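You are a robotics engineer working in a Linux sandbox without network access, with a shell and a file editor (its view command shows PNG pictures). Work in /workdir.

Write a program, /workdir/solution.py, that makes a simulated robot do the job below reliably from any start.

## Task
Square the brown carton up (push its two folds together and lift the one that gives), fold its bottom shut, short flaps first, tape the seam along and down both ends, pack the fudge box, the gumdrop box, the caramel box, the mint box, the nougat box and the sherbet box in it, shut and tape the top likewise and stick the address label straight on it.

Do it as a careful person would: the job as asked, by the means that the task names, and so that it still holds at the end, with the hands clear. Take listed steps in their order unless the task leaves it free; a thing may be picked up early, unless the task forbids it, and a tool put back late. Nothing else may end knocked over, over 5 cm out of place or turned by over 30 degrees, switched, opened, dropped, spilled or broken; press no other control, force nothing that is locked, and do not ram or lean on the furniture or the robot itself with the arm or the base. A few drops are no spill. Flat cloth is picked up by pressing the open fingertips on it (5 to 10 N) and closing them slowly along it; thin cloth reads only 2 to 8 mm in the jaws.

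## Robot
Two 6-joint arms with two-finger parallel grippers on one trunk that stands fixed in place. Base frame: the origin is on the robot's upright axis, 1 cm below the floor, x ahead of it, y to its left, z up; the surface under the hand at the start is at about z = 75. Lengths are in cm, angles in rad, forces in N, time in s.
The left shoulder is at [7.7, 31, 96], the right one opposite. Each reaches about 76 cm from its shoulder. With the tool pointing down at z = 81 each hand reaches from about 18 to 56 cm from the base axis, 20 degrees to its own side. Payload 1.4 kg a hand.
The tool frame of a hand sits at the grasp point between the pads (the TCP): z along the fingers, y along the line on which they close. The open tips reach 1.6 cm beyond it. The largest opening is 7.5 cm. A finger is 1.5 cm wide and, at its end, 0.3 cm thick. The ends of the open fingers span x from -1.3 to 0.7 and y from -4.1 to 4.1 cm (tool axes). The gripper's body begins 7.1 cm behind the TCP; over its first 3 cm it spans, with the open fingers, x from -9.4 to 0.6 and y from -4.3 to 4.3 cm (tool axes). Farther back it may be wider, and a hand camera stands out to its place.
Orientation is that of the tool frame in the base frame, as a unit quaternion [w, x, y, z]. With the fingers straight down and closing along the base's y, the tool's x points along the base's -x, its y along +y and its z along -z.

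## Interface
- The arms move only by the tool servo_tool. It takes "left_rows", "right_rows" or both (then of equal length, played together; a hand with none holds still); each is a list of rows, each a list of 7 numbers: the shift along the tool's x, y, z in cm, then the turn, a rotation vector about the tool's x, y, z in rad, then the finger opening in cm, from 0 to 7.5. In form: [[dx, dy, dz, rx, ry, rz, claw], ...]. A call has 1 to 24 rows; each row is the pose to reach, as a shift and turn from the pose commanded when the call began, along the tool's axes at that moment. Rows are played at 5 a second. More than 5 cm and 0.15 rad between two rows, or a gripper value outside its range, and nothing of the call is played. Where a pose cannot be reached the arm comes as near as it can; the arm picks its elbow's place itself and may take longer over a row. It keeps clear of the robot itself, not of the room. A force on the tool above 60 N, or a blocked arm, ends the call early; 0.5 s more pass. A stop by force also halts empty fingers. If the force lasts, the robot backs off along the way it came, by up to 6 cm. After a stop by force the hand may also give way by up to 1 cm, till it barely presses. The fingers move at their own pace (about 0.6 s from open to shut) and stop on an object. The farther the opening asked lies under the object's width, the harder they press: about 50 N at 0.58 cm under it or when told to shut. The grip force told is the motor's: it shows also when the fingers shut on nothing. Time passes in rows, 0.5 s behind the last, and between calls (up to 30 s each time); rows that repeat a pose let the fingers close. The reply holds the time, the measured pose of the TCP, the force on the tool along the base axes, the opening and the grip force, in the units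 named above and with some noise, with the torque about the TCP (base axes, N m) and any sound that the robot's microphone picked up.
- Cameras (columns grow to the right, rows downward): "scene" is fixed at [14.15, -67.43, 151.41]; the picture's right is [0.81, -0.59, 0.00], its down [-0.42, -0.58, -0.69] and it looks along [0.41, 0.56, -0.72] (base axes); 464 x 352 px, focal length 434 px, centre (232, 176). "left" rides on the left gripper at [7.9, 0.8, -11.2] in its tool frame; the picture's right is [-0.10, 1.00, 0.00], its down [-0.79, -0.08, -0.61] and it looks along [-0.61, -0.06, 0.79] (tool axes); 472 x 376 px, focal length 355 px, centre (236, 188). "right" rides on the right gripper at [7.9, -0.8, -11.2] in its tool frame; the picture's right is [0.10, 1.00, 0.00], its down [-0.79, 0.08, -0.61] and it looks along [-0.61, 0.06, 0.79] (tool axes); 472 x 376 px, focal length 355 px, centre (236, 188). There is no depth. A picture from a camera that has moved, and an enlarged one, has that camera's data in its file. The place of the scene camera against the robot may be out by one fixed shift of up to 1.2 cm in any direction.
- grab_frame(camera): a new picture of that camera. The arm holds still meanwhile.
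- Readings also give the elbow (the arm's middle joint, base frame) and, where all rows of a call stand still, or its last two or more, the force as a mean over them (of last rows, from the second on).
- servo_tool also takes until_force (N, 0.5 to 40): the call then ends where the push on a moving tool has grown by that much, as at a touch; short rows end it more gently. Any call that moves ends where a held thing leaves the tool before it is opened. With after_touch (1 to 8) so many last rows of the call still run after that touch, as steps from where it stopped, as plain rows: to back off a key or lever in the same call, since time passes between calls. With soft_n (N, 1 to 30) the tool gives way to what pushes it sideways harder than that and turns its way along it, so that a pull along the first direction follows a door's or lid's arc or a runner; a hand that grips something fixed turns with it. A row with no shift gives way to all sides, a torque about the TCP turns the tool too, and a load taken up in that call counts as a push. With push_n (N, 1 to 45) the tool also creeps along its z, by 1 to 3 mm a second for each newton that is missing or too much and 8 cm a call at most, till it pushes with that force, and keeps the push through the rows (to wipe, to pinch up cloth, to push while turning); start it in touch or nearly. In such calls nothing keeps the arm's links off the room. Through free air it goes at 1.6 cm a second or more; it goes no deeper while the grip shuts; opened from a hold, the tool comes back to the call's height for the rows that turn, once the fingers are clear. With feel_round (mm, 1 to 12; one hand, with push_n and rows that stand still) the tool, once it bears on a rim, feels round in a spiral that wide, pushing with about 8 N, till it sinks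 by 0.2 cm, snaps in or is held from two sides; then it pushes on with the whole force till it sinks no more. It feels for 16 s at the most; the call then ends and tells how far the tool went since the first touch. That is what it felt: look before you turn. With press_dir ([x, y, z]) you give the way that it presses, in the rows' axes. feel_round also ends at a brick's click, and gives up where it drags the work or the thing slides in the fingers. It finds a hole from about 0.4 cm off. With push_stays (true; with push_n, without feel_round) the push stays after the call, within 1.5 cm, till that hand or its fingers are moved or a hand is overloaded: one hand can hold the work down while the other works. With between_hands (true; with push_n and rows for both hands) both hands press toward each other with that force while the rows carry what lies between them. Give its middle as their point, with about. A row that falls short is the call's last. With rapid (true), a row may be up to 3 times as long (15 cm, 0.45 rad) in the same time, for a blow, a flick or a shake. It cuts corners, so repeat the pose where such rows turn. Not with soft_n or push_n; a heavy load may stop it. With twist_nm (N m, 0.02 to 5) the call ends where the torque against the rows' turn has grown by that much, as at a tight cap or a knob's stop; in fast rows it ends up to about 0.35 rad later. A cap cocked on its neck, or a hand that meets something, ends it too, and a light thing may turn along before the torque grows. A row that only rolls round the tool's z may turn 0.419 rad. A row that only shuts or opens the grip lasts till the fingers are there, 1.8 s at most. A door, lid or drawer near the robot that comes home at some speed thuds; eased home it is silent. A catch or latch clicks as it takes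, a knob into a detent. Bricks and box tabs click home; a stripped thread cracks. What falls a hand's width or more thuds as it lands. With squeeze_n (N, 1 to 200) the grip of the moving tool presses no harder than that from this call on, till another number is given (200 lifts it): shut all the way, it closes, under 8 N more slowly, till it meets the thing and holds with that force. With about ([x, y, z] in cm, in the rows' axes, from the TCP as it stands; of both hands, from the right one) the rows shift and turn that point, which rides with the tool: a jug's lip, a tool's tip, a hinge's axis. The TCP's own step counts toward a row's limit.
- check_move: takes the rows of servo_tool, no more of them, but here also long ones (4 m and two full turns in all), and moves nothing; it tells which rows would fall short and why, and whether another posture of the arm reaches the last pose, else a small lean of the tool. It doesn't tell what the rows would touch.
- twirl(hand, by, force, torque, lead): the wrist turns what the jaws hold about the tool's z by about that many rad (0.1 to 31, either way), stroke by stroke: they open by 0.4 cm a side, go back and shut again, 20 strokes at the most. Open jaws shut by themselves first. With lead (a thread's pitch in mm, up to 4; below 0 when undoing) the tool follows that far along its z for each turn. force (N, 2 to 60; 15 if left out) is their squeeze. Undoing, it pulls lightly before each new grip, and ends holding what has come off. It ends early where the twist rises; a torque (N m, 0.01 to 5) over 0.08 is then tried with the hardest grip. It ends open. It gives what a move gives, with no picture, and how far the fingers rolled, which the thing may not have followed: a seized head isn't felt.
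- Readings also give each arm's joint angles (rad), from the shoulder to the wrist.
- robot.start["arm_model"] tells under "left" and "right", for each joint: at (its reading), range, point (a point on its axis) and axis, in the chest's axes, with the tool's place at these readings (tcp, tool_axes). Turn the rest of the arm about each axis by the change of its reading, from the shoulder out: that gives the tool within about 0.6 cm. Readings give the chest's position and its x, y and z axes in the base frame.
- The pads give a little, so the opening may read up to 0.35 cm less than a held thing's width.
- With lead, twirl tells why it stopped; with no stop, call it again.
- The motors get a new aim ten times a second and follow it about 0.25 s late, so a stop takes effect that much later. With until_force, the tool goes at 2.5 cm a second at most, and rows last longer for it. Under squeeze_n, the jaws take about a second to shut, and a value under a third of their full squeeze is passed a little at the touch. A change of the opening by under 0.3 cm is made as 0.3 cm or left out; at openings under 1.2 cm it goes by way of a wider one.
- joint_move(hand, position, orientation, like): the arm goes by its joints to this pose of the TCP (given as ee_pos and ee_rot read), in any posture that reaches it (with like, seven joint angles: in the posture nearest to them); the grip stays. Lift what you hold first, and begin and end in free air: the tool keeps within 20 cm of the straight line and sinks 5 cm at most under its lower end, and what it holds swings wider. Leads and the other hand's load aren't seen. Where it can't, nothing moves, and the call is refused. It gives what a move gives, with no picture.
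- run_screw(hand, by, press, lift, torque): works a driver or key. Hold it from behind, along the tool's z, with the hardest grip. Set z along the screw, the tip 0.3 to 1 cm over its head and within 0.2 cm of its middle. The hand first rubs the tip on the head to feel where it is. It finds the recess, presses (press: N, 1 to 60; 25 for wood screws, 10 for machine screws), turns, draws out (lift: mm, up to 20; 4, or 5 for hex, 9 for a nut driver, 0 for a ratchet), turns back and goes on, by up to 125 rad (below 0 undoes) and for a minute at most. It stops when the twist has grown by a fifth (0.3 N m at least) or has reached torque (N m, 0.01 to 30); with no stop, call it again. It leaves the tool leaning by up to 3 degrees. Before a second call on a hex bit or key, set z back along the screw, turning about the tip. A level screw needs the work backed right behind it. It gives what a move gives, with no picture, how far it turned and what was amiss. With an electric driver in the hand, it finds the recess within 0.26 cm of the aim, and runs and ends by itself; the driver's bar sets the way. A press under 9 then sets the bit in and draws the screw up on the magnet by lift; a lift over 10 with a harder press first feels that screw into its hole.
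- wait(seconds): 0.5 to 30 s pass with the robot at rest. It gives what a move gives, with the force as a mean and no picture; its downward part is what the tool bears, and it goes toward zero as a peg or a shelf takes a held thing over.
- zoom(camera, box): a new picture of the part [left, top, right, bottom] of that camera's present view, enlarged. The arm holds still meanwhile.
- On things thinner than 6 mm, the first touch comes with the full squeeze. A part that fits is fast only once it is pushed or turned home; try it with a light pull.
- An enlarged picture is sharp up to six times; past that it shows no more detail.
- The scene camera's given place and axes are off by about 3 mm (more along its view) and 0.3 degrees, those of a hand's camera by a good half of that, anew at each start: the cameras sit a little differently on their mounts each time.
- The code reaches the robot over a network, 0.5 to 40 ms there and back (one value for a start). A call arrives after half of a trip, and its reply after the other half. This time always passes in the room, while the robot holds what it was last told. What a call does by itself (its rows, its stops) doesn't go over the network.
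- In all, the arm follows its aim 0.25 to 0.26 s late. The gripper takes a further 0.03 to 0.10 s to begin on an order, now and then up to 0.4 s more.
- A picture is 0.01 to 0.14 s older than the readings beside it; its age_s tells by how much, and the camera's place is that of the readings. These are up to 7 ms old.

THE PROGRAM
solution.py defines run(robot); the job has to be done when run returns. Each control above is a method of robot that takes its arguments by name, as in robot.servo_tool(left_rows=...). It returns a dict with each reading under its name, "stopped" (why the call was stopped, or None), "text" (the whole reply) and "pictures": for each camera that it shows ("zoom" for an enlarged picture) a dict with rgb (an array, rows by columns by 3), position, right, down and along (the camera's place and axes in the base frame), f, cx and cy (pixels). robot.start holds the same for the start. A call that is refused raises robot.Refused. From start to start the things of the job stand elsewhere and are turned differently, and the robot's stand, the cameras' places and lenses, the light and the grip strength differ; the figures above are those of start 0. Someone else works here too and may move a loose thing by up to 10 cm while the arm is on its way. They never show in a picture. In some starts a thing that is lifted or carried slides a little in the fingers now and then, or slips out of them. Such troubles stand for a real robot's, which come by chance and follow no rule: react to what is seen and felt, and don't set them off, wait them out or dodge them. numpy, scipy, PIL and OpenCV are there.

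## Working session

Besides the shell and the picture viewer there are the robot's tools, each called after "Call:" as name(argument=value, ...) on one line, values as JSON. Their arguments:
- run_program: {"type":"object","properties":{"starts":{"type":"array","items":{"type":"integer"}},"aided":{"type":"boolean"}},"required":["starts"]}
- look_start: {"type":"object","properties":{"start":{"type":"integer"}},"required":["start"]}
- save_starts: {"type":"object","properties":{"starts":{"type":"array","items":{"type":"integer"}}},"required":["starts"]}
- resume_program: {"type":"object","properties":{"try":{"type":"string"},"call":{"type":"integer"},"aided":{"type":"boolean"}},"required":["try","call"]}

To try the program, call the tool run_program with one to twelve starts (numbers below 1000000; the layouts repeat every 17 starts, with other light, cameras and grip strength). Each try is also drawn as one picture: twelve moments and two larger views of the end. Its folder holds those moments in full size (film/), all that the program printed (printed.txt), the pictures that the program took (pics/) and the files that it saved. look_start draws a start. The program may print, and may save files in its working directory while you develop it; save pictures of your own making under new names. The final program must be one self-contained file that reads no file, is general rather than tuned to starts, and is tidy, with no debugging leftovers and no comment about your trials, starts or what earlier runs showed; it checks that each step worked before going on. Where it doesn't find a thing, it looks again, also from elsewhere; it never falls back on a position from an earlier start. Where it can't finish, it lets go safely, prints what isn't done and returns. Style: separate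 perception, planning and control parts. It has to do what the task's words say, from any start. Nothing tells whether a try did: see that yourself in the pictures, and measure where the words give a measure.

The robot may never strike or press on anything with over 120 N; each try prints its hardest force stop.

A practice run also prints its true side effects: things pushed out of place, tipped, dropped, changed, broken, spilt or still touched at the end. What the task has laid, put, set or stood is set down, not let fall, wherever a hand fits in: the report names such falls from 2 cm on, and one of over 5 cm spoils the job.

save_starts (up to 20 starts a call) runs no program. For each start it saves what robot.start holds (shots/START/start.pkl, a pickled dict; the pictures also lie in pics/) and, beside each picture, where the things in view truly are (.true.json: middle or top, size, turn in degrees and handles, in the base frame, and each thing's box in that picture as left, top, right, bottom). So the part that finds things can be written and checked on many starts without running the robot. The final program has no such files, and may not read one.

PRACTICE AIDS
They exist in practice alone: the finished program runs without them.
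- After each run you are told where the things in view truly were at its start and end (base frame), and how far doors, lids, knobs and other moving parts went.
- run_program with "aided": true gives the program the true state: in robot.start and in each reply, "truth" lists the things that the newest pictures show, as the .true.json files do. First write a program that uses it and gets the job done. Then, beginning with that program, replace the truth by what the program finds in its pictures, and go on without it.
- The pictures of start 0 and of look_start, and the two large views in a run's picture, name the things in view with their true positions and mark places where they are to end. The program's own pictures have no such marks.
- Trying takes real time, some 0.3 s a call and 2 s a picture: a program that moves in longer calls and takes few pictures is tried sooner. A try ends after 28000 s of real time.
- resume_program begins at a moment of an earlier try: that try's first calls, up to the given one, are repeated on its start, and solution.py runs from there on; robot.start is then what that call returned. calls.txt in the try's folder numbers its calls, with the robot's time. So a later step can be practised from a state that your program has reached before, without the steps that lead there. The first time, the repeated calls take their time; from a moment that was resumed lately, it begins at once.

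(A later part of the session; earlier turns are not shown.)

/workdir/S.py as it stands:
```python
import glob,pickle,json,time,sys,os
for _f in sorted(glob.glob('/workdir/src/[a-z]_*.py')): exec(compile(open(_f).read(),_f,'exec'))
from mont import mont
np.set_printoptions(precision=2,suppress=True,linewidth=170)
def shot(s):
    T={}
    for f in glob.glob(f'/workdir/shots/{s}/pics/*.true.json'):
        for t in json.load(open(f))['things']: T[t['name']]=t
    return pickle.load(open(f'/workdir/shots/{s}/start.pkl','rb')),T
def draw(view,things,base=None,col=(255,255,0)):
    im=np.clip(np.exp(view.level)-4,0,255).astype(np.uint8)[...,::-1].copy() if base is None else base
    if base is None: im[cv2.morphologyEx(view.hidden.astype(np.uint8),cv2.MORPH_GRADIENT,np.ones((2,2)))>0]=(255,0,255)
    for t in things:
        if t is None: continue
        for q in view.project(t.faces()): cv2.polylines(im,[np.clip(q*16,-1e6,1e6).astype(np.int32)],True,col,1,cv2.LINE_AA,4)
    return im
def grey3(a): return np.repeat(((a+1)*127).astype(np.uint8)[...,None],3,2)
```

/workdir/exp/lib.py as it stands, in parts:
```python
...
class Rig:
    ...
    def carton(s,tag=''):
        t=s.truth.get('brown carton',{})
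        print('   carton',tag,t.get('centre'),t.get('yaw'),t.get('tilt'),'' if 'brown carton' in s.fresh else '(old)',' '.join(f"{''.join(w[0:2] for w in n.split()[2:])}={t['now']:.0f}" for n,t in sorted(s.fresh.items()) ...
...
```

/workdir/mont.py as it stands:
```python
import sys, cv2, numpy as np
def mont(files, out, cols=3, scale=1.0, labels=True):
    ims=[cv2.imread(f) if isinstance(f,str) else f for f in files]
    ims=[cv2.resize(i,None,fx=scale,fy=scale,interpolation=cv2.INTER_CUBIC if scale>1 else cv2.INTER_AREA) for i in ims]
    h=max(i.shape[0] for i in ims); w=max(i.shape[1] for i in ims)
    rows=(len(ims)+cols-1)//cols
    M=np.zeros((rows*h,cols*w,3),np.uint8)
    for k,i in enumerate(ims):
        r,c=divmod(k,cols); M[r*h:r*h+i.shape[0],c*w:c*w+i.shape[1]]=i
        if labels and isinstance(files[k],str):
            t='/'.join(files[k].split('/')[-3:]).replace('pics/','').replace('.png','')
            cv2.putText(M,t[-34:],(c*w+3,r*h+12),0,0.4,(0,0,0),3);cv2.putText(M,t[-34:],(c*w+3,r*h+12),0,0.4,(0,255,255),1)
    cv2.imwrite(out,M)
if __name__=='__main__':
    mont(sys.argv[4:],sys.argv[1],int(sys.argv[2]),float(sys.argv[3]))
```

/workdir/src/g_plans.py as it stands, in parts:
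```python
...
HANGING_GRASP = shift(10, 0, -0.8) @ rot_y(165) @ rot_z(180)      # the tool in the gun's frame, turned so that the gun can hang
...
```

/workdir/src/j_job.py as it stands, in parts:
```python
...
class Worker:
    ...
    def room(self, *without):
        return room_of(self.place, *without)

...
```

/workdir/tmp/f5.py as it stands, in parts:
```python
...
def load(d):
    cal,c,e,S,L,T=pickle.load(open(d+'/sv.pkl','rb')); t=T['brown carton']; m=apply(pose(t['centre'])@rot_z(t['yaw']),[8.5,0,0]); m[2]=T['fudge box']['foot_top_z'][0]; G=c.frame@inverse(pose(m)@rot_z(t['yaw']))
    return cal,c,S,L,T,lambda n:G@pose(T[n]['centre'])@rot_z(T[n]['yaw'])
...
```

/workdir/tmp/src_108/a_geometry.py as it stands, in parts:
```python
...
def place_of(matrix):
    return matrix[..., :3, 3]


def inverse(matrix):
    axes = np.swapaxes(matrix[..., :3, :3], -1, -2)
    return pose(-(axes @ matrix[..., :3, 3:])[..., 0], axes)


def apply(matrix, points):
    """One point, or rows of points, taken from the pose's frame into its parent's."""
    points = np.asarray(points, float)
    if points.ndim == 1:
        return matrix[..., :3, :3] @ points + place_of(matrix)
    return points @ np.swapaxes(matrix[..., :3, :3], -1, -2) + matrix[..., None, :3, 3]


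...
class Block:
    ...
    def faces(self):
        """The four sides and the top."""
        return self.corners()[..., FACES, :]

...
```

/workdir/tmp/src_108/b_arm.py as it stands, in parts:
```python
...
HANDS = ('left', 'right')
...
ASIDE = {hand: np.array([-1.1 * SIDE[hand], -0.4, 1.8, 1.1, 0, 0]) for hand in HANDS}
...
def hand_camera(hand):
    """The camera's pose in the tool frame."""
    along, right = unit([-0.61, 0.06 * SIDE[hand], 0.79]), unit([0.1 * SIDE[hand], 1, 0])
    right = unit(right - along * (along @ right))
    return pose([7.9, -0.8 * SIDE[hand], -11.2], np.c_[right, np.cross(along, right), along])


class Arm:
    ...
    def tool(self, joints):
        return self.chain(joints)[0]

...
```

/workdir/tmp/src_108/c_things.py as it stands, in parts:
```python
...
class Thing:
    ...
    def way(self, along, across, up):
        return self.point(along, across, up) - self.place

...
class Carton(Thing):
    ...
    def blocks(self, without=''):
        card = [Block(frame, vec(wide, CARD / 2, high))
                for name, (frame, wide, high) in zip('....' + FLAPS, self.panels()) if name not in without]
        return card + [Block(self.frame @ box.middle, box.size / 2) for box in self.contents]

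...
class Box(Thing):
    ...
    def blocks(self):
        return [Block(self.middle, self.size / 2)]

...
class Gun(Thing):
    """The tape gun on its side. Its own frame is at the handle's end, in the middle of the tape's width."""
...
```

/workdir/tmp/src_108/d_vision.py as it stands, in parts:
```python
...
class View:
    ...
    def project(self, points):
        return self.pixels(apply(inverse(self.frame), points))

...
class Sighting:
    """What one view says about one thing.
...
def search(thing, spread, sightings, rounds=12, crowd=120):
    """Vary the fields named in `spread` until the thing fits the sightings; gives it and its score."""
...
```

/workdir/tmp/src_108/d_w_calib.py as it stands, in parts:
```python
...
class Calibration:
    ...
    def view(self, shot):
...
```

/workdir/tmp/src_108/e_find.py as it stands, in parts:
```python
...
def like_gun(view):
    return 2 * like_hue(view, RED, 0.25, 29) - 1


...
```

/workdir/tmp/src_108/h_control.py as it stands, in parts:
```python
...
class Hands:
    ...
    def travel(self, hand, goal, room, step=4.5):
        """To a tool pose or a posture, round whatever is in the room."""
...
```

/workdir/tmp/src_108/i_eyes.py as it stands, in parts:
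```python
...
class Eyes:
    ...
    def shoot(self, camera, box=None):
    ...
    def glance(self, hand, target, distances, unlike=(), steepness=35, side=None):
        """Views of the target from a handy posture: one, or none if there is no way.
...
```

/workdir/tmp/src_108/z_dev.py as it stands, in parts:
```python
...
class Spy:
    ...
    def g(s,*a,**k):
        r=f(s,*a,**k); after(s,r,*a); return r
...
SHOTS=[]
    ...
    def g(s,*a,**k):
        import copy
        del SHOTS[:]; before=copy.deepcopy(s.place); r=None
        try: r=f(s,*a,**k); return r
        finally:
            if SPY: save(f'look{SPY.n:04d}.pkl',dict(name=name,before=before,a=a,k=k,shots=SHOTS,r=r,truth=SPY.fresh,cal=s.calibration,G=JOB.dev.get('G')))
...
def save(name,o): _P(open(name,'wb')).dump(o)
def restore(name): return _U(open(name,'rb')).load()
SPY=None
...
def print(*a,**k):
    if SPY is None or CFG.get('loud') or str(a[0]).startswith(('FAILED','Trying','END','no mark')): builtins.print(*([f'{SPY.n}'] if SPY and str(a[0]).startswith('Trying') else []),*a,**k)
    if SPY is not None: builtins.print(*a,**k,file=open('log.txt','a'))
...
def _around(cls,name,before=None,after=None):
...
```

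```bash
cd /workdir && ./show GunHandler Taper Gun gun_on_seam rate_gun_grasps find_gun like_gun; grep -h "start gun centre\|end gun centre" runs/*/log.txt | sed 's/roller.*//' | awk '{$1="";print}' | tail -64 | paste - - | cut -c1-150
```

```text
# j_job.py
class GunHandler(Worker):
    """Takes up the tape gun and lays it down."""
    grasp = gun_home = gun_rest = None

    def bearing_gun(self, gun_pose, force=np.zeros(3)):
        """The pose to aim at so that the sagging arm has the gun here and pushes with its roller."""
        in_tool = inverse(self.grasp)
        return self.hands.arm['right'].exerting(gun_pose @ self.grasp, (Gun.WEIGHT * UP, apply(in_tool, Gun.WEIGHT_AT)),
                                                (force, apply(in_tool, Gun.ROLLER)))

    def fetch_gun(self, goal):
        """Push the gun about until it can be taken to the goal."""
        arms, place, limits = self.hands.arm, self.place, iter((-0.6, -0.6, -1, -np.inf))

        def attempt():
            place.gun = self.nudge(*plan_gun_nudge(arms, place, goal))

        self.until(lambda: rate_gun_grasps(arms['right'], self.room(place.gun), place.gun, goal)[-1].max() > next(limits),
                   attempt, self.eyes.look_at_gun)

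    def take_gun(self, hanging, goal):
        hands, place = self.hands, self.place
        hands.grip(right=OPEN)
        self.eyes.look_at_gun()
        if not hanging:
            self.fetch_gun(goal)
        elif not place.gun.is_near(goal, 3, 8):
            self.put_gun(goal)
            self.eyes.look_at_gun()
        gun = place.gun
        hands.grip(right=OPEN)
        self.grasp, pick = ((HANGING_GRASP, gun.own_frame @ HANGING_GRASP) if hanging
                            else plan_gun_grasp(hands.arm['right'], self.room(gun), gun, goal))
        hands.travel('right', shift(z=8) @ pick, self.room())
        hands.move(right=shift(z=5) @ pick)
        if not self.eyes.still_there(self.eyes.view('right'), gun, like_gun):
            raise Trouble('the tape gun has been moved')
        hands.move(right=pose(place_of(shift(z=5) @ pick - hands.tool('right'))) @ pick, step=1.5)
        hands.grip(right=0)
        if not 1.4 < hands.opening('right') < 2.8:
            raise Trouble('the tape gun is not well in the hand')
        hands.move(right=[self.bearing_gun(shift(z=up) @ pick @ inverse(self.grasp)) for up in (1, 10)], step=1)
        hands.load['right'], self.place.gun = gun_load(self.grasp), None

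    def lay_gun(self, gun):
        hands = self.hands
        hands.travel('right', self.bearing_gun(shift(z=10) @ gun.own_frame), self.room(), step=3)
        hands.move(right=[self.bearing_gun(shift(z=1) @ gun.own_frame), gun.own_frame @ self.grasp], step=1)
        hands.grip(right=6)
        hands.load['right'], self.place.gun = None, gun
        hands.move(right=shift(z=9) @ gun.own_frame @ self.grasp)

    @contextlib.contextmanager
    def carrying_gun(self, hanging, goal):
        """Take up the gun, and lay it at the goal afterwards, also after trouble."""
        hands = self.hands
        self.persist(lambda: self.take_gun(hanging, goal))
        try:
            yield
            self.lay_gun(goal)
        except Trouble:
            self.let_go(['left'])
            if hands.load['right'] is not None and hands.holds('right'):
                hands.draw_back('right', 8, UP)
                self.lay_gun(goal)
            elif not self.place.gun:
                hands.load['right'], self.place.gun = None, goal.moved_to(hands.tool('right') @ inverse(self.grasp))
                self.eyes.fallen.append(self.place.gun)
            raise

    def put_gun(self, goal):
        """Lay the gun at the goal, unless that is where it was last laid."""
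        def attempt():
            with self.carrying_gun(False, goal):
                pass

        self.until(lambda: self.place.gun is goal, attempt)

    def ready_gun(self):
        """Turn the gun aside so that it can be gripped for taping."""
        self.gun_home = self.eyes.look_at_gun()
        self.gun_rest = plan_gun_rest(self.hands.arm['right'], self.place, self.spot)
        self.put_gun(self.gun_rest)

    def return_gun(self):
        self.put_gun(self.gun_home)
# j_job.py
class Taper(GunHandler):
    """Runs one strip of tape up the right end, along the seam and down the left end."""
    PRESS = 12.5

    def roller(self):
        """The roller's place in the carton's frame, with heights counted from the shut flaps."""
        carton = self.place.carton
        return apply(inverse(carton.frame) @ self.hands.tool('right') @ inverse(self.grasp), Gun.ROLLER) - carton.top * UP

    def roller_aim(self, along, up, dip, push=0., press=0.):
        carton = self.place.carton
        return self.bearing_gun(pose(carton.way(*self.trim)) @ gun_on_seam(carton, along, carton.top + up, dip),
                                carton.way(push, 0, -press))

    def roll(self, *stations):
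        """Lead the roller through the stations, then learn how far it has strayed from the seam."""
        self.hands.move(right=[self.roller_aim(*station) for station in stations], step=1, turn=0.08)
        self.trim[1] -= 0.5 * np.clip(self.roller()[1], -0.6, 0.6)

    def gun_room(self, stations):
        """The room for the left hand while the gun goes through the stations."""
        carton = self.place.carton
        tools = [self.roller_aim(*station[:count]) for station in stations for count in (3, 5)]
        return replace(self.room(carton), balls=self.hands.arm['right'].swept(tools, 2.2, self.hands.load['right']))

    def tape_first_half(self):
        hands, carton, radius = self.hands, self.place.carton, Gun.ROLLER_RADIUS
        wall = carton.end + radius
        hold = plan_seam_hold(hands.arm['left'], carton, self.gun_room([(wall, radius, FIRST_DIP), (2, radius, FIRST_DIP)]))
        self.hold_down('left', hold, 16, OPEN, 7)
        self.place.carton = carton = replace(carton, N=90, F=90)
        self.roll((wall + 2, -TAB, FIRST_DIP))
        self.trim[2] = -0.7 * np.clip(self.roller()[2] + TAB, -1.5, 1.5)
        self.roll((wall + 1, -TAB, FIRST_DIP))
        self.roll((wall, -TAB, FIRST_DIP), (wall, -TAB, FIRST_DIP, -5.5))
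        self.roll((wall, 1 - TAB, FIRST_DIP, -5.5, -1), (wall, -0.5, FIRST_DIP, -5.5, -1))
        edge = self.roller()[0] - radius
        self.roll((wall, -0.5, FIRST_DIP, -2.5, -1), (wall, radius, FIRST_DIP, -2.5, -1))
        for up, push in ((0.3, -3), (0.6, -3.3), (1, -3.6), (1.6, -4)):
            if self.roller()[0] > edge + 0.1:
                self.roll((wall, radius + up, FIRST_DIP, push, -1))
        if self.roller()[0] > edge + 0.3:
            raise Trouble('the roller does not get over the edge')
        along = min(self.roller()[0], edge - 0.4)
        self.roll((along, radius, FIRST_DIP, -0.7, self.PRESS))
        for along in np.linspace(along, 2, 3)[1:]:
            self.roll((along, radius, FIRST_DIP, -1.3, self.PRESS))
        self.lift_off('left', 4)

    def tape_second_half(self):
        hands, carton, radius = self.hands, self.place.carton, Gun.ROLLER_RADIUS
        wall = carton.end + radius
        stations = [(along, radius, dip) for along, dip in np.linspace((2, FIRST_DIP), (0.6 - carton.end, LAST_DIP), 5)]
        room = self.gun_room(stations + [(-wall, -TAB, LAST_DIP)]).plus(carton.blocks())
        hold = plan_hold(hands.arm['left'], carton.point(-8, 6.8, carton.top), room, 18, 4, least=-0.4)
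        self.hold_down('left', hold, 18, 0, 4)
        for station, press in zip(stations[1:], np.linspace(self.PRESS, 9.5, 4)):
            self.roll((*station, -1, press))
        along, _, top = self.roller() - radius * UP
        self.roll((along, radius, LAST_DIP), (-wall - 0.5, radius, LAST_DIP))
        self.roll((-wall - 0.5, top - 1.7, LAST_DIP))
        self.roll((-wall, top - 1.7, LAST_DIP, 5.5, 0.5))
        self.roll((-wall, top + 1 - TAB, LAST_DIP + 1, 5.5, 1))
        self.roll((-wall, top - TAB, 55, 5.5, 0.5))
        self.roll((-wall, top - TAB, 55), (-wall - 3, top - TAB, 55))
        self.roll((-wall - 4, 7, 70))
        self.lift_off('left', 4)

    def lay_strip(self):
        hands, self.trim = self.hands, np.zeros(3)
        hands.travel('left', ASIDE['left'], self.room())
        with self.carrying_gun(True, self.gun_rest):
            hands.travel('right', self.roller_aim(self.place.carton.end + 6, -TAB, FIRST_DIP), self.room(), step=3)
            self.tape_first_half()
            self.tape_second_half()
            hands.travel('left', ASIDE['left'], self.room())

    def tape(self):
        self.shape(lambda carton: min(carton.N, carton.F) > 70 and self.eyes.look_at_tape(), self.lay_strip, N=14, F=14)
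        self.place.carton = replace(self.place.carton, N=90, F=90)
        self.put_gun(self.gun_rest)
# c_things.py
class Gun(Thing):
    """The tape gun on its side. Its own frame is at the handle's end, in the middle of the tape's width."""
    HALF_WIDTH = 2.9
    ROLLER, ROLLER_RADIUS = np.array([29.45, -3.3, 0]), 1.25
    ROLL = np.array([19.2, 2.5, 0])
    WEIGHT, WEIGHT_AT = 4.3, np.array([18.5, 1, 0])
    BALLS = np.array([[1, 0, 0, 1.7], [4, 0, 0, 1.7], [7, 0, 0, 1.7], [21.6, 2.5, 0, 3.4], [16.8, 2.5, 0, 3.4],
                      [19.2, 4.9, 0, 3.4], [19.2, 0, 0, 3.4], [25, -1.5, 0, 3], [28.6, -2, 0, 2.7]])

    own_frame = property(lambda self: self.frame @ shift(z=self.HALF_WIDTH))
    footing = WEIGHT_AT, 6

    def push_spots(self):
        """On both sides of the handle, and round the roll."""
        along, side = grid([1.5, 5.5, 9.5], [90, 270])
        return np.concatenate([shift(along) @ rot_z(side) @ shift(-1.6, 0, 2),
                               pose(self.ROLL) @ rot_z(np.r_[50:100:15, 195:350:15]) @ shift(-5.9, 0, 3.5)])

    def blocks(self):
        return [Block(self.own_frame @ shift(6.2, 0, -0.7), vec(6.2, 1.1, 1.9)),
                Block(self.own_frame @ shift(19.2, 2.3), vec(5.3, 5.5, 2.9)),
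                Block(self.own_frame @ shift(27.5, -1.5), vec(3.2, 3.1, 2.9))]

    def faces(self):
        """The red parts: the handle and the hub of the roll."""
        hub = self.own_frame[..., None, :, :] @ pose(self.ROLL + 2.5 * UP) @ rot_z(np.arange(0, 180, 30))
        return np.concatenate([self.blocks()[0].faces(), apply(hub, rectangle(7.4, 2))], -3)
# g_plans.py
def gun_on_seam(carton, along, up, dip):
    """The gun's pose with its roller at this place in the seam's plane; at a dip of 90 it hangs plumb."""
    return carton.frame @ shift(along, 0, up) @ rot_x(90) @ rot_z(-dip) @ pose(-Gun.ROLLER)
# g_plans.py
def rate_gun_grasps(arm, room, gun, *goals):
    """Plain grasps from above, the poses that take them, and how well each reaches the gun and its goals.

    If need be the hand comes askew, and the closing fingers turn the gun.
    """
    pitch, skew = grid(np.arange(5, 51, 5), np.arange(-30, 31, 10))
    grasps = shift(10, 0, -0.8) @ rot_y(180 - pitch)
    picks = gun.own_frame @ shift(10) @ rot_z(skew) @ shift(-10) @ grasps
    comfort = np.min([rate_paths(arm, from_above(tools, 11), room, OPEN)
                      for tools in (picks, *(goal.own_frame @ grasps for goal in goals))], 0)
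    return grasps, picks, comfort - 0.008 * pitch - 0.03 * np.abs(skew)
# e_find.py
def find_gun(expected, reach, turn, views):
    along = np.arange(1, 12, 1.5)
    inside = np.vstack([vec(along, 0, 3.5), Gun.ROLL + ring(2.5, 5.4)])
    outside = np.vstack([vec(along, 4 * (-1) ** np.arange(8), 3.5), Gun.ROLL + ring(5, 5.4)])
    seed, contrast = best_contrast(around(expected, reach, 1.5, range(-turn, turn + 1, 8)), views,
                                   [like_gun(view) / 2 for view in views], inside, outside)
    if contrast < 0.35:
        return None
    return fit_seed(seed, dict(x=1, y=1.5, yaw=5), views, like_gun)[0]
# e_find.py
def like_gun(view):
    return 2 * like_hue(view, RED, 0.25, 29) - 1
 start gun centre [ 0.6 0.2 -0.1] handle [ 6.6 0.3 -0. ]	 end gun centre [ 0.3 0.2 -0.1] handle [6.3 0.3 0. ]
 start gun centre [ 0. -0. -0.1] handle [ 6. -0.2 -0.3]	 end gun centre [ 0.1 0.1 -0. ] handle [ 6.1 -0. -0.1]
 start gun centre [ 0.3 -0.1 -0.4] handle [ 6.3 -0.1 -0.4]	 end gun centre [ 0.4 -0.1 -0.2] handle [ 6.4 -0.2 -0.2]
 start gun centre [0.6 0.1 0.3] handle [6.6 0.4 0.2]	 end gun centre [ 0.2 -0.2 -0. ] handle [ 6.2 -0.2 -0.2]
 start gun centre [ 0. -0.2 -0.2] handle [ 6.1 -0.4 -0.3]	 end gun centre [-0. -0.6 -0.6] handle [ 6. -0.8 -0.7]
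 start gun centre [ 0.1 -0.2 -0. ] handle [ 6.1 -0.3 -0.1]	 end gun centre [ 0. -0.5 -0.3] handle [ 6.1 -0.7 -0.6]
 start gun centre [ 0.2 -0.1 -0.5] handle [ 6.2 0.1 -0.6]	 end gun centre [ 0.1 0.5 -0.1] handle [ 6.1 0.6 -0.1]
 start gun centre [0.4 0.1 0.4] handle [6.4 0.2 0.4]	 end gun centre [ 0.3 -0.3 0.5] handle [ 6.3 -0.4 0.5]
 start gun centre [0.2 0. 0.5] handle [6.2 0.1 0.5]	 end gun centre [ 0.3 -0.4 0.7] handle [ 6.3 -0.4 0.6]
 start gun centre [ 0.7 0.3 -0.1] handle [6.7 0.3 0.3]	 end gun centre [ 0.4 -0.3 -0.5] handle [ 6.5 -0.5 -0.1]
 start gun centre [0.3 0.2 0.2] handle [6.3 0.5 0.3]	 end gun centre [-0. -0.3 -0.2] handle [ 6. -0.4 -0.3]
 start gun centre [0.5 0.2 0.2] handle [6.5 0.4 0.3]	 end gun centre [ 0.8 -0.4 -0.4] handle [ 6.8 -0.4 -0.1]
 start gun centre [0.4 0.3 0.2] handle [6.4 0.4 0.1]	 end gun centre [-0. -0.1 -0.1] handle [ 6.1 -0.1 -0.4]
 start gun centre [0.5 0.1 0.7] handle [6.5 0.2 0.9]	 end gun centre [-0. -0.3 0.8] handle [ 6. -0.4 0.6]
 start gun centre [ 0.3 -0.1 0.7] handle [6.3 0. 0.8]	 end gun centre [ 0.1 -0.4 0.7] handle [ 6.1 -0.4 0.7]
 start gun centre [0.3 0.1 0.7] handle [6.3 0.1 0.8]	 end gun centre [-0. -0.4 0.7] handle [ 5.9 -0.5 0.6]
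 start gun centre [ 0.2 0.2 -3. ] handle [ 6.2 0.3 -2.6]	 end gun centre [-0.1 -0.3 -3.4] handle [ 6. -0.3 -3. ]
 start gun centre [0.5 0.1 0.5] handle [6.4 0.1 0.5]	 end gun centre [ 0.3 -0.1 0.1] handle [ 6.3 -0.3 0.2]
 start gun centre [0.2 0.1 0.6] handle [6.2 0.1 0.6]	 end gun centre [-0. -0.2 0.1] handle [ 6.1 -0.3 0.4]
 start gun centre [ 0.2 -0.3 0. ] handle [ 6.2 -0.3 -0.1]	 end gun centre [ 0.2 -0.8 0.1] handle [ 6.2 -1. -0.2]
 start gun centre [ 0.5 -0.2 -0.1] handle [ 6.5 -0.2 -0.1]	 end gun centre [ 0.5 -0.8 -0.2] handle [ 6.6 -1. -0.3]
 start gun centre [0.3 0.2 0.2] handle [6.3 0.2 0.2]	 end gun centre [-0.1 -0.1 0. ] handle [ 5.9 -0.2 -0.1]
 start gun centre [0.6 0.3 0.4] handle [6.6 0.3 0.3]	 end gun centre [ 0.2 -0.1 0.1] handle [ 6.2 -0.2 -0.1]
 start gun centre [0.2 0.2 0.3] handle [6.2 0.3 0.2]	 end gun centre [-0.1 -0.1 -0.1] handle [ 6. -0.2 -0.3]
 start gun centre [ 0.3 -0.1 0.2] handle [ 6.3 -0.1 0.2]	 end gun centre [ 0.1 -0.4 -0. ] handle [ 6.2 -0.6 -0.2]
 start gun centre [1.2 0.5 0.2] handle [ 7.2 0.7 -0.1]	 end gun centre [ 0.5 -0.2 0.2] handle [ 6.5 -0.1 -0.4]
 start gun centre [ 0.6 0.2 -0.1] handle [ 6.6 0.3 -0.1]	 end gun centre [ 0.1 -0.3 -0.4] handle [ 6.1 -0.4 -0.8]
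 start gun centre [0.3 0.1 0.1] handle [ 6.3 0.1 -0.1]	 end gun centre [ 0. -0.4 -0.3] handle [ 6. -0.4 -0.6]
 start gun centre [ 0.1 -0.1 0.1] handle [ 6.2 -0.2 0.1]	 end gun centre [ 0.2 -0.3 -0.3] handle [ 6.2 -0.5 -0.5]
 start gun centre [0.3 0. 0.1] handle [ 6.3 -0.1 0.1]	 end gun centre [ 0.5 -0.2 -0.3] handle [ 6.5 -0.4 -0.6]
 start gun centre [ 0.6 0.2 -0.8] handle [ 6.6 0.2 -0.5]	 end gun centre [ 0.3 0.1 -0.7] handle [ 6.4 0.1 -0.4]
 start gun centre [ 0.2 0.2 -0.3] handle [ 6.2 0.1 -0.6]	 end gun centre [ 0.1 0. -0.4] handle [ 6.2 -0.1 -0.6]
```

```bash
cd /workdir && export PYTHONPATH=$PYTHONPATH:. OMP_NUM_THREADS=1 OPENBLAS_NUM_THREADS=1 && grep -n "HANGING_GRASP =\|^FIRST_DIP\|^TAB" src/*.py && cat > tmp/q.py <<'EOF'
from S import *
C=HANGING_GRASP@hand_camera('right')
for n,p in dict(h0=(0,0,1.2),h6=(6,0,1.2),h12=(12.4,0,1.2),hub=(19.2,2.5,2.5),roller=(29.45,-3.3,2.9)).items():
    o=[]
    for d in ((0,0,0),(1,0,0),(0,0,-1)):
        q=apply(inverse(C),np.add(p,d)); o.append((236+355*q[0]/q[2],188+355*q[1]/q[2]))
    print(n,np.round(o))
EOF
python tmp/q.py; ls runs/108_start106/pics | sed -n '1,400p' | awk -F_ '$1>=549 && $1<=575' | tr '\n' ' '; ./show tape_depths
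```

```text
src/g_plans.py:10:HANGING_GRASP = shift(10, 0, -0.8) @ rot_y(165) @ rot_z(180)      # the tool in the gun's frame, turned so that the gun can hang
src/g_plans.py:41:TAB = 5.7                           # how far the tape goes down each end
src/g_plans.py:42:FIRST_DIP, LAST_DIP = 98, 46
h0 [[216. 399.]
 [218. 384.]
 [217. 379.]]
h6 [[228. 290.]
 [230. 268.]
 [228. 274.]]
h12 [[246. 123.]
 [249.  89.]
 [244. 116.]]
hub [[ 160. -216.]
 [ 160. -289.]
 [ 167. -186.]]
roller [[  854. -1779.]
 [  957. -2190.]
 [  707. -1355.]]
549_zoom.json 549_zoom.png 557_left.json 557_left.png 559_right.json 559_right.png 560_zoom.json 560_zoom.png 571_left.json 571_left.png 573_right.json 573_right.png 574_zoom.json 574_zoom.png # e_find.py
def tape_depths(carton, views):
    """How much deeper the brown is on the seam's line than beside it: up the right end, along the top, down the left.

    Glare can wash it out, so the clearest view counts. It is NaN where no view shows it.
    """
    downs = np.array([3.5, 2.5, 1.5])
    points = np.vstack([vec(carton.end, 0, carton.top - downs), vec(np.linspace(10.5, -10.5, 8), 0, carton.top),
                        vec(-carton.end, 0, carton.top - downs[::-1])])
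    normals = np.repeat([X, UP, -X], (3, 8, 3), 0) @ carton.frame[:3, :3].T
    points = apply(carton.frame, points[:, None] + vec(0, [-1, -0.6, 0.6, 1, -6, -5, 5, 6], 0))
    depths = np.full(len(points), np.nan)
    for view in views:
        pixels = view.project(points)
        depth = view.sample(view.tint, pixels) @ unit(view.brown)
        shown = (view.shows(pixels) & ~view.sample(view.hidden, pixels) & (depth > 0.15)).all(1)
        shown &= (unit(place_of(view.frame) - points[:, 0]) * normals).sum(1) > 0.4
        depths = np.fmax(depths, np.where(shown, depth[:, :4].mean(1) - depth[:, 4:].mean(1), np.nan))
    return depths
```

```bash
cd /workdir && F=""; for r in 108_start106 108_start119 108_start120 108_start124 108_start127 108_start131; do n=$(grep -m1 "start gun centre" runs/$r/log.txt | awk '{printf "%04d",$1}'); F="$F runs/$r/dbg$n.png"; python3 -c "
import json,glob;print('$r',json.load(open(sorted(glob.glob('runs/$r/pics/*scene.json'))[0]))['position'])"; done; rm -f tmp/m.png; python3 mont.py tmp/m.png 3 0.9 $F; ./show View Calibration.view search refine | head -130
```

```text
108_start106 [11.39, -111.92, 161.82]
108_start119 [16.41, 50.6, 168.47]
108_start120 [-13.48, -98.63, 216.48]
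108_start124 [-6.38, -93.36, 171.16]
108_start127 [11.98, 52.35, 175.54]
108_start131 [25.64, 59.9, 162.85]
# d_vision.py
class View:
    """A picture, its camera's pose, and where the robot may be in the way.

    A tint is (log red/green, log blue/green): shading hardly changes it.
    """

    def __init__(self, picture, frame):
        self.frame, self.focal = frame, picture['f']
        self.centre = np.array([picture['cx'], picture['cy']]) - 0.5
        self.level = np.log(cv2.GaussianBlur(picture['rgb'].astype(np.float32), (0, 0), 0.8) + 4)
        self.light = self.level.max(-1)
        self.tint = self.level[..., ::2] - self.level[..., 1:2]
        self.size = np.array(self.light.shape[::-1])
        self.hidden = np.zeros(self.light.shape, bool)
        self.may_be_carton = ~self.hidden
        self.grey, self.brown, self.table_light = np.zeros(2), CARTON_TINT, np.median(self.light)

    def rays(self, pixels):
        """Unit directions in the camera's frame."""
        slope = (pixels - self.centre) / self.focal
        return unit(vec(slope[..., 0], slope[..., 1], 1))

    def pixels(self, seen):
        """Pixels of points given in the camera's frame."""
        return seen[..., :2] / np.maximum(seen[..., 2:], 0.1) * self.focal + self.centre

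    def project(self, points):
        return self.pixels(apply(inverse(self.frame), points))

    def on_level(self, pixels, height):
        rays = self.rays(pixels) @ self.frame[:3, :3].T
        return place_of(self.frame) + rays * (height - self.frame[2, 3]) / np.minimum(rays[..., 2:], -1e-3)

    def shows(self, pixels):
        return ((pixels >= 0) & (pixels <= self.size - 1)).all(-1)

    def sample(self, image, pixels):
        index = np.clip(np.rint(pixels), 0, self.size - 1).astype(int)
        return image[index[..., 1], index[..., 0]]

    def lattice(self, step=1):
        return np.dstack(np.meshgrid(np.arange(0, self.size[0], step), np.arange(0, self.size[1], step)))

    def hide(self, middles, radii):
        mask = self.hidden.astype(np.uint8)
        for seen, radius in zip(apply(inverse(self.frame), middles), radii):
            if seen[2] > 2 * radius:
                size = self.focal * radius * norm(seen) / seen[2] ** 2
                cv2.circle(mask, np.rint(self.pixels(seen)).astype(int).tolist(), int(size), 1, -1)
        self.hidden = mask > 0

    def beside(self, carton):
        """Make the view ready for a search for other things, which a carton that is not flat may hide."""
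        seen = apply(inverse(self.frame), carton.faces())
        mask = beyond_outline(seen, self.rays(self.lattice()).reshape(-1, 3)) < 1 / norm(seen).mean()
        self.may_be_carton = mask.reshape(self.hidden.shape)
        if carton.corner > 8:
            ground = apply(inverse(self.frame), self.on_level(self.lattice().reshape(-1, 2), carton.table + 1))
            self.hidden = self.hidden | (cv2.dilate(covered(seen, ground).reshape(self.hidden.shape).astype(np.uint8), np.ones((9, 9))) > 0)
        return self
# d_vision.py
def search(thing, spread, sightings, rounds=12, crowd=120):
    """Vary the fields named in `spread` until the thing fits the sightings; gives it and its score."""
    names, sigma = list(spread), np.array(list(spread.values()), float)
    start = np.array([getattr(thing, name) for name in names], float)
    for sighting in sightings:
        sighting.attend(thing.faces().reshape(-1, 3), 3 + 2 * spread.get('x', 0))

    def scores(guesses):
        faces = varied(thing, names, guesses).faces()
        return sum(sighting.score(faces) for sighting in sightings) - 0.1 * norm((guesses - start) / sigma) ** 2

    dice = np.random.default_rng(0)
    guesses = np.vstack([start, start + sigma * dice.normal(size=(3 * crowd, len(names)))])
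    values = scores(guesses)
    for reach, axis in zip(np.geomspace(0.7, 0.06, rounds), itertools.cycle(np.eye(len(names), dtype=bool))):
        best = np.argsort(-values)[:crowd // 8]
        steps = dice.standard_t(2, size=(crowd, len(names))) * (dice.random((crowd, len(names))) < 0.5)
        first, second, third = guesses[dice.choice(best, (3, crowd))]
        fresh = first + 0.5 * (second - third) * dice.random((crowd, 1)) + 0.6 * reach * sigma * steps
        sweep = np.where(axis, np.linspace(start - 3 * sigma, start + 3 * sigma, 17), guesses[best[0]])
        fresh = np.vstack([np.clip(fresh, start - 3 * sigma, start + 3 * sigma), sweep])
        guesses, values = np.vstack([guesses[best], fresh]), np.r_[values[best], scores(fresh)]
    return varied(thing, names, guesses[values.argmax()]), values.max()
# d_vision.py
def refine(thing, spread, sightings):
    """Lay the outline of a nearly placed thing onto its contours."""
    names, sigma = list(spread), np.array(list(spread.values()), float)
    start = np.array([getattr(thing, name) for name in names], float)
    contours = [(inverse(sighting.view.frame), sighting.contour((thing.faces(), 1.))) for sighting in sightings]

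    def misses(steps):
        faces = varied(thing, names, start + sigma * steps).faces()
        seen = [apply(camera, faces) for camera, _ in contours]
        return np.concatenate([beyond_outline(faces, rays) * norm(faces).mean() / 0.15
                               for faces, (_, rays) in zip(seen, contours)])

    return varied(thing, names, start + sigma * robust_fit(misses, len(names)))
```

View /workdir/tmp/m.png

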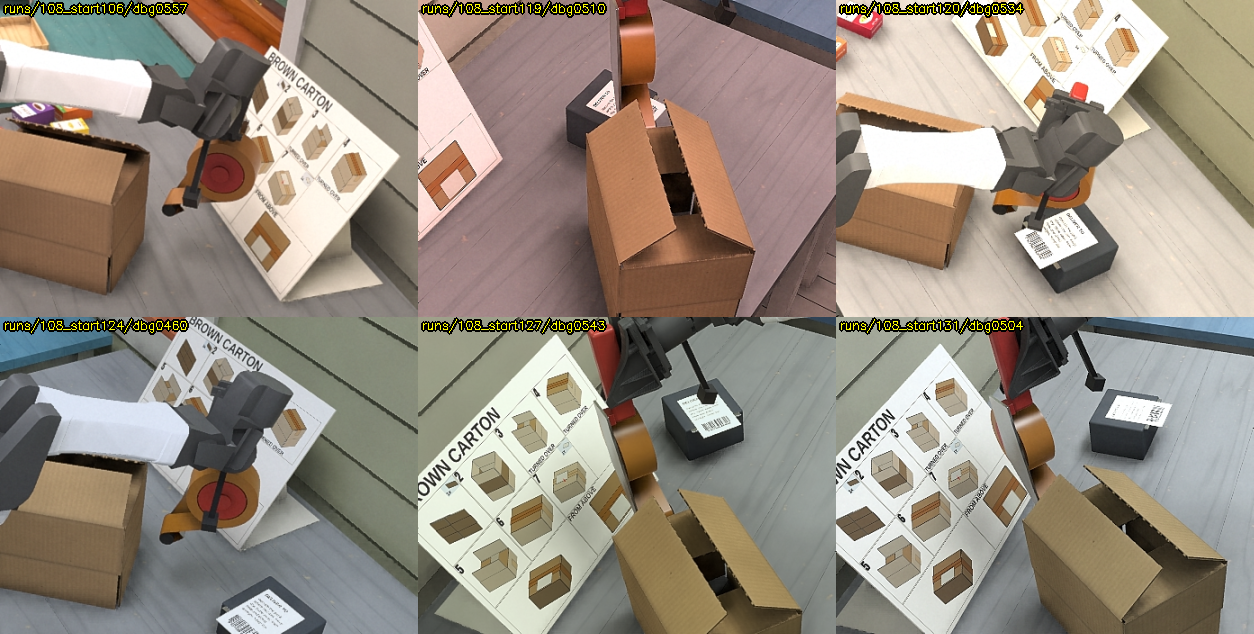

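```bash
cd /workdir && export PYTHONPATH=$PYTHONPATH:. OMP_NUM_THREADS=1 OPENBLAS_NUM_THREADS=1 && sed -n '/^#6/,$p' runs/108_start106/log.txt | grep -v "let_go\|draw_back\|sync" | cut -c1-200 | tail -n +71 | grep "see\|tape\|Trying\|gun centre\|\[" | grep -v "^      " | head -30; echo '{"until":7}' > dev.json; cat > tmp/x.py <<'EOF'
def _snap(tag,left=False):
    J=JOB; h=J.hands; del SHOTS[:]; J.eyes.shoot('right'); F=h.tool('right')@inverse(J.grasp)
    if left: J.eyes.glance('left',apply(F,6*X),(25,45),steepness=5,side=J.place.carton.way(-1,0.3,0.3))
    save(f'held{SPY.n:04d}.pkl',dict(tag=tag,shots=SHOTS,F=F,cal=J.eyes.calibration,truth=SPY.fresh,G=J.dev['G']))
    if left: h.travel('left',ASIDE['left'],J.room())
_around(Hands,'grip',None,lambda s,r,*a:sys._getframe(2).f_code.co_name=='take_gun' and s.gap['right']==0 and _snap('grip'))
_around(GunHandler,'take_gun',None,lambda s,r,*a:_snap('lift'))
_around(Taper,'tape_first_half',lambda s:_snap('start',True),lambda s,r:_snap('half'))
EOF
./build tmp/x.py
```

```text
   658 end gun centre [ 0.3 -0.1  0.1] handle [ 6.3 -0.3  0.2] roller [-17.5   1.3   6.9]  T(35.5,-11.3,-61) t0 c91 bb91 fb91 lb97 rb98
   [660] heard: snap
  669 see(35.6,-11.3,-60) c91 N90 R95 F90 L101 | T(35.5,-11.3,-61) t0 c91 bb91 fb91 lb97 rb98
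   tape [35. 34. 34. 43. 40. 33. 29. 26. 27. 33. 46. -2. -1.  0.]
   tape [35. 34. 34. 43. 43. 48. 51. 51. 46. 33. 46. -2. -1.  0.]
   tape [35. 34. 34. 43. 43. 48. 51. 51. 46. 33. 46. -1.  1.  1.]
   700 start gun centre [0.2 0.1 0.6] handle [6.2 0.1 0.6] roller [18.3  0.1 -5.6]  T(35.6,-11.3,-61) t0 c91 bb91 fb91 rb98
   715 half gun centre [-0.3  0.   0.5] handle [5.7 0.  0.5] roller [ 1.9 -0.   0.9]  T(35.6,-11.1,-61) t0 c91 bb91 fb91 lb97 rb98
   [724] the left forearm leant on something, up to 8 N
   [725] the left forearm leant on something, up to 6 N
   [726] heard: snap
   [730] the left forearm leant on something, up to 8 N
   733 end gun centre [-0.  -0.2  0.1] handle [ 6.1 -0.3  0.4] roller [-17.5   1.3   7. ]  T(35.8,-11.0,-61) t0 c90 bb91 fb91 lb98
   [735] heard: snap
  744 see(35.8,-11.0,-61) c92 N90 R95 F90 L101 | T(35.8,-11.0,-61) t0 c90 bb91 fb91 lb98 rb97
   tape [35. 34. 34. 44. 42. 42. 42. 44. 26. 32. 38. nan -0.  1.]
   tape [35. 34. 34. 44. 43. 47. 51. 49. 46. 32. 38. nan -0.  1.]
   tape [35. 34. 34. 44. 43. 47. 51. 49. 46. 32. 38. -1.  1.  1.]
FAILED tape the bottom 758 Trouble('it did not work in several tries') until:2263 < shape:2268 < tape:3017 < run:3268
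```

Call:
resume_program(try="108_start106", call=541, aided=true)

```text
start 106: the program ran to its end; ended at 1279 s after 235 calls; force stops 0; side effects: none; picture: runs/111_start106/film.png
truly, at the start (base frame, cm): fudge box middle [31.1, 8.1, 76.5], turned 19.0 degrees; brown carton inside top [35.8, -9.5, 83.5], turned -92.0 degrees; gumdrop box middle [43.0, 9.1, 76.1], turned -100.0 degrees; caramel box middle [63.5, -10.9, 76.4], turned -90.0 degrees; mint box middle [44.9, 27.9, 75.8], turned -153.0 degrees; nougat box middle [60.0, 2.7, 76.1], turned 16.0 degrees; address label middle [56.9, -45.9, 82.2], turned -92.0 degrees; brown carton back bottom flap middle [30.2, -26.3, 75.8], turned to 0.0 degrees (shut 90.0, open 0.0); brown carton back wall middle [39.6, -26.7, 75.8], turned to 178.0 degrees (shut 90.0, open 0.0); brown carton front bottom flap middle [30.9, -9.3, 74.9], turned to 0.0 degrees (shut 90.0, open 0.0); brown carton right bottom flap middle [30.5, -29.8, 75.2], turned to -0.0 degrees (shut 90.0, open 0.0); brown carton right wall middle [39.5, -30.2, 75.2], turned to 2.0 degrees (shut 90.0, open 0.0); brown carton left bottom flap middle [31.4, -5.8, 75.6], turned to 0.0 degrees (shut 90.0, open 0.0); brown carton left wall middle [40.4, -6.2, 75.6], turned to 2.0 degrees (shut 90.0, open 0.0); brown carton back top flap middle [49.0, -27.0, 75.8], turned to 0.0 degrees (shut 90.0, open 0.0); brown carton front top flap middle [49.6, -10.0, 74.9], turned to 0.0 degrees (shut 90.0, open 0.0)
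truly, at the end (base frame, cm): brown carton middle [28.7, -17.5, 88.3], turned -60.0 degrees; fudge box middle [48.3, 41.0, 76.5], turned 105.0 degrees; brown carton inside top [36.2, -13.2, 92.8], turned -60.0 degrees; gumdrop box middle [35.5, 42.2, 76.1], turned -67.0 degrees; caramel box middle [57.8, 40.7, 76.4], turned -78.0 degrees; mint box middle [44.9, 27.9, 75.8], turned -153.0 degrees; nougat box middle [36.2, 32.9, 76.1], turned 120.0 degrees; sherbet box middle [54.2, 31.5, 76.3], turned 92.0 degrees; address label middle [56.9, -45.9, 82.2], turned -92.0 degrees; brown carton front bottom flap middle [32.4, -15.4, 93.4], turned to 90.4 degrees (shut 90.0, open 0.0); brown carton left wall middle [30.3, -2.9, 88.3], turned to 87.7 degrees (shut 90.0, open 0.0); brown carton right bottom flap middle [40.4, -20.3, 92.5], turned to 96.7 degrees (shut 90.0, open 0.0); brown carton left bottom flap middle [32.3, -6.7, 92.6], turned to 95.4 degrees (shut 90.0, open 0.0); brown carton back bottom flap middle [40.3, -11.6, 93.4], turned to 90.4 degrees (shut 90.0, open 0.0); brown carton right wall middle [42.4, -24.1, 88.3], turned to 87.7 degrees (shut 90.0, open 0.0); brown carton left top flap middle [30.3, -2.9, 79.3], turned to -0.1 degrees (shut 90.0, open 0.0)
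truly, parts that move: brown carton back bottom flap turns from 90 (shut) to 0 (open) degrees: 0 at the start, -23.7 to 90.5 on the way, 90.4 at the end; brown carton back wall turns from 90 (shut) to 0 (open) degrees: 178 at the start, 45 to 178 on the way, 92.3 at the end; brown carton front bottom flap turns from 90 (shut) to 0 (open) degrees: 0 at the start, -21.6 to 90.4 on the way, 90.4 at the end; brown carton right bottom flap turns from 90 (shut) to 0 (open) degrees: -0 at the start, -0.1 to 161.1 on the way, 96.7 at the end; brown carton right wall turns from 90 (shut) to 0 (open) degrees: 2 at the start, 2 to 135 on the way, 87.7 at the end; brown carton left bottom flap turns from 90 (shut) to 0 (open) degrees: 0 at the start, -0.3 to 158.9 on the way, 95.4 at the end; brown carton left wall turns from 90 (shut) to 0 (open) degrees: 2 at the start, 2 to 135 on the way, 87.7 at the end; brown carton back top flap turns from 90 (shut) to 0 (open) degrees: 0 at the start, -1.1 to 3.8 on the way, -0.6 at the end
FAILED tape the bottom 775 Trouble('it did not work in several tries') until:2283 < shape:2288 < tape:3068 < run:3326
```

```bash
cd /workdir && export PYTHONPATH=$PYTHONPATH:. OMP_NUM_THREADS=1 OPENBLAS_NUM_THREADS=1 && grep "gun centre\|see(\|heard" runs/111_start106/log.txt | cut -c1-150 | head -8; cat > tmp/q.py <<'EOF'
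from S import *
import glob
T=[]
for f in sorted(glob.glob('runs/111_start106/held*.pkl'))[:8]:
    d=restore(f)
    for sh in d['shots']:
        v=d['cal'].view(sh); im=sh.picture['rgb'][...,::-1].copy(); g=Gun(0,0,-Gun.HALF_WIDTH,0)
        for fc in apply(d['F'],g.blocks()[0].faces()): cv2.polylines(im,[np.rint(v.project(fc)).astype(np.int32)],True,(0,255,0),1)
        cv2.putText(im,f[-8:-4]+d['tag'],(3,25),0,.9,(0,255,255),2); T.append(cv2.resize(im,None,fx=.55,fy=.55,interpolation=cv2.INTER_AREA))
T+=[T[0]*0]*(10-len(T))
cv2.imwrite('tmp/m.png',np.vstack([np.hstack(T[:5]),np.hstack(T[5:10])]))
EOF
rm tmp/m.png; python tmp/q.py
```

```text
   563 start gun centre [ 0.1  0.2 -2.8] handle [ 6.1  0.4 -2.5] roller [18.1 -0.2 -6. ]  T(41.5,-6.6,-39) t0 c88 bb54 fb53 lb96 rb97
   578 half gun centre [-0.4  0.1 -3. ] handle [ 5.6  0.1 -2.5] roller [1.7 0.2 0.9]  T(41.1,-6.0,-38) t0 c88 bb90 fb54 lb96 rb97
   597 end gun centre [-0.1 -0.3 -3.2] handle [ 5.9 -0.3 -2.8] roller [-17.5   0.2   6.7]  T(42.0,-6.6,-36) t0 c91 bb54 fb53 lb95 rb97
  613 see(36.5,-13.6,-60) c88 N54 R98 F54 L93 | T(36.4,-13.6,-61) t0 c88 bb54 fb53 lb95 rb97
   636 start gun centre [0.3 0.1 0.5] handle [6.3 0.1 0.5] roller [18.3 -0.1 -5.6]  T(36.4,-13.6,-61) t0 c88 bb54 fb53 lb95 rb97
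   651 half gun centre [-0.2  0.   0.2] handle [5.8 0.  0.3] roller [1.8 0.1 1. ]  T(36.1,-13.1,-61) t0 c88 bb90 fb90 lb95 rb97
   [663] heard: snap
   670 end gun centre [ 0.2 -0.1 -0.1] handle [ 6.2 -0.3  0.3] roller [-17.5   1.4   7.1]  T(36.1,-13.1,-60) t0 c88 bb90 fb90 lb95 rb97
```

View /workdir/tmp/m.png

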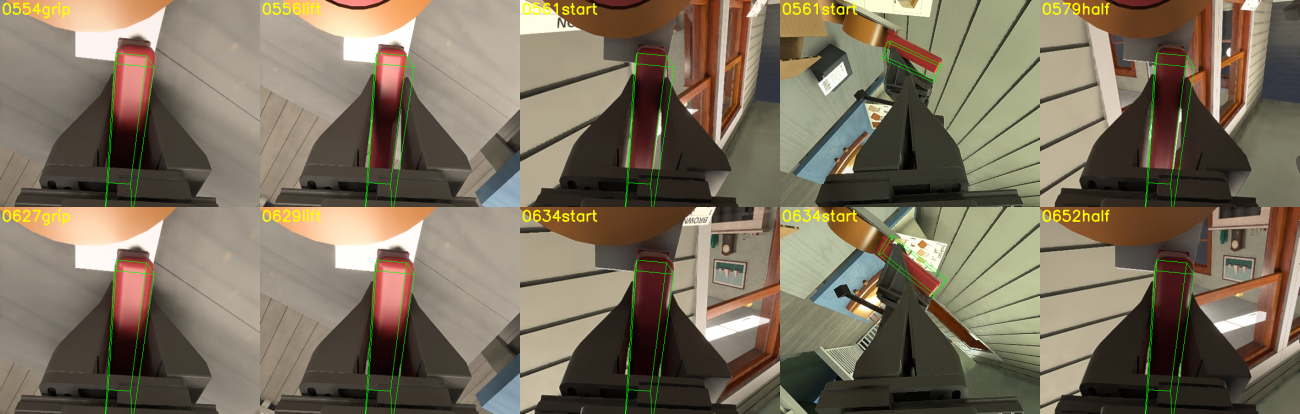

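```bash
cd /workdir && export PYTHONPATH=$PYTHONPATH:. OMP_NUM_THREADS=1 OPENBLAS_NUM_THREADS=1 && grep -h -A1 "heard:.*snap" runs/{094,100,108}*/log.txt | grep -v "heard\|^--" | awk '{$1="";print}' | sed 's/\].*//' | awk '{print $3,$4}' | sort | uniq -c; grep -h "end gun centre" runs/{094,100,108}*/log.txt | wc -l;  grep -c snap runs/108_start119/calls.txt; sed -n '/def view/,/^    def /p' src/d_w_calib.py; ./show Shot; cat > tmp/q.py <<'EOF'
from S import *
import glob
for f in sorted(glob.glob('runs/111_start106/held*.pkl')):
    d=restore(f); V=[]
    for sh in d['shots']:
        sh=replace(sh,loads=dict.fromkeys(HANDS)); v=d['cal'].view(sh); v.frame=inverse(d['F'])@v.frame; V.append(v)
    o=[]
    for W in ([V] if len(V)==1 else [V[:1],V[1:],V]):
        g,s=search(Gun(0,0,-Gun.HALF_WIDTH,0),dict(x=1.2,y=.2,table=1.2),[Sighting(v,like_gun(v)) for v in W]); o.append((place_of(g.own_frame).round(1),round(s)))
    print(f[-8:-4],d['tag'],*o)
EOF
python tmp/q.py
```

```text
      2 46. 5.5
      7 47. 5.5
     38 55. 5.5
      1 70. 
      1 72. -1.
      2 | r
48
0
    def view(self, shot):
        view = View(shot.picture, self.camera(shot))
        unlearnt = np.median(view.tint, (0, 1)), view.brown, view.table_light
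        view.grey, view.brown, view.table_light = self.colours.get(shot.camera, unlearnt)
        view.tint -= view.grey
        coarse = view.lattice(4)
        mask = beyond_outline(apply(inverse(view.frame), PEDESTAL.faces()), view.rays(coarse.reshape(-1, 2))) < 0.015
        mask = cv2.resize(mask.reshape(coarse.shape[:2]).astype(np.uint8), view.size.tolist())
        if shot.camera in HANDS:
            mask[int(0.8 * view.size[1]):] = 1
            for side in (-1, 1):
                finger = (FINGER_OUTLINE + [0, shot.gaps[shot.camera] / 2, 0]) * [1, side, 1]
                pixels = view.pixels(apply(inverse(hand_camera(shot.camera)), finger))
                cv2.fillConvexPoly(mask, cv2.convexHull(pixels.astype(np.int32)), 1)
            mask = cv2.dilate(mask, np.ones((11, 11)))
        view.hidden = mask > 0
        for hand in HANDS:
            middles, radii = self.arm(hand).balls(shot.joints[hand], shot.gaps[hand], shot.loads[hand])
            count = len(radii) - (len(HAND_BALLS) + 2 * len(FINGER_BALLS)) * (hand == shot.camera)
            casing = self.arm(hand).casing(shot.joints[hand])
            view.hide(np.vstack([casing, middles[:count]]), np.r_[[4.3] * len(casing), radii[:count]] + 1.2)
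        return view

    def learn_colours(self, shots, carton):
# d_w_calib.py
class Shot:
    """A picture, and how the arms stood when it was taken."""
    camera: str
    picture: dict
    joints: dict
    gaps: dict
    loads: dict
0554 grip (array([ 0.9, -0.2,  0.9]), 18)
0556 lift (array([-0.2, -0.1, -3.1]), 16)
0561 start (array([-0.2, -0.1, -3. ]), 16) (array([ 0.4,  0. , -1.8]), 60) (array([ 0.4,  0. , -1.8]), 74)
0579 half (array([-0.1, -0.1, -2.9]), 16)
0627 grip (array([0.7, 0. , 0.1]), 17)
0629 lift (array([0.7, 0. , 0.2]), 17)
0634 start (array([ 0.8, -0.2,  1. ]), 18) (array([ 0.8, -0.2,  0.9]), 30) (array([ 0.8, -0.2,  0.9]), 47)
0652 half (array([ 0.8, -0.2,  1.6]), 18)
0708 grip (array([0.7, 0. , 0.1]), 17)
0710 lift (array([0.6, 0. , 0.1]), 17)
0715 start (array([ 0.9, -0.2,  0.9]), 18) (array([ 0.4, -0.1,  1.7]), 27) (array([ 0.7, -0.2,  1.5]), 44)
0733 half (array([ 0.8, -0.2,  1.6]), 18)
```

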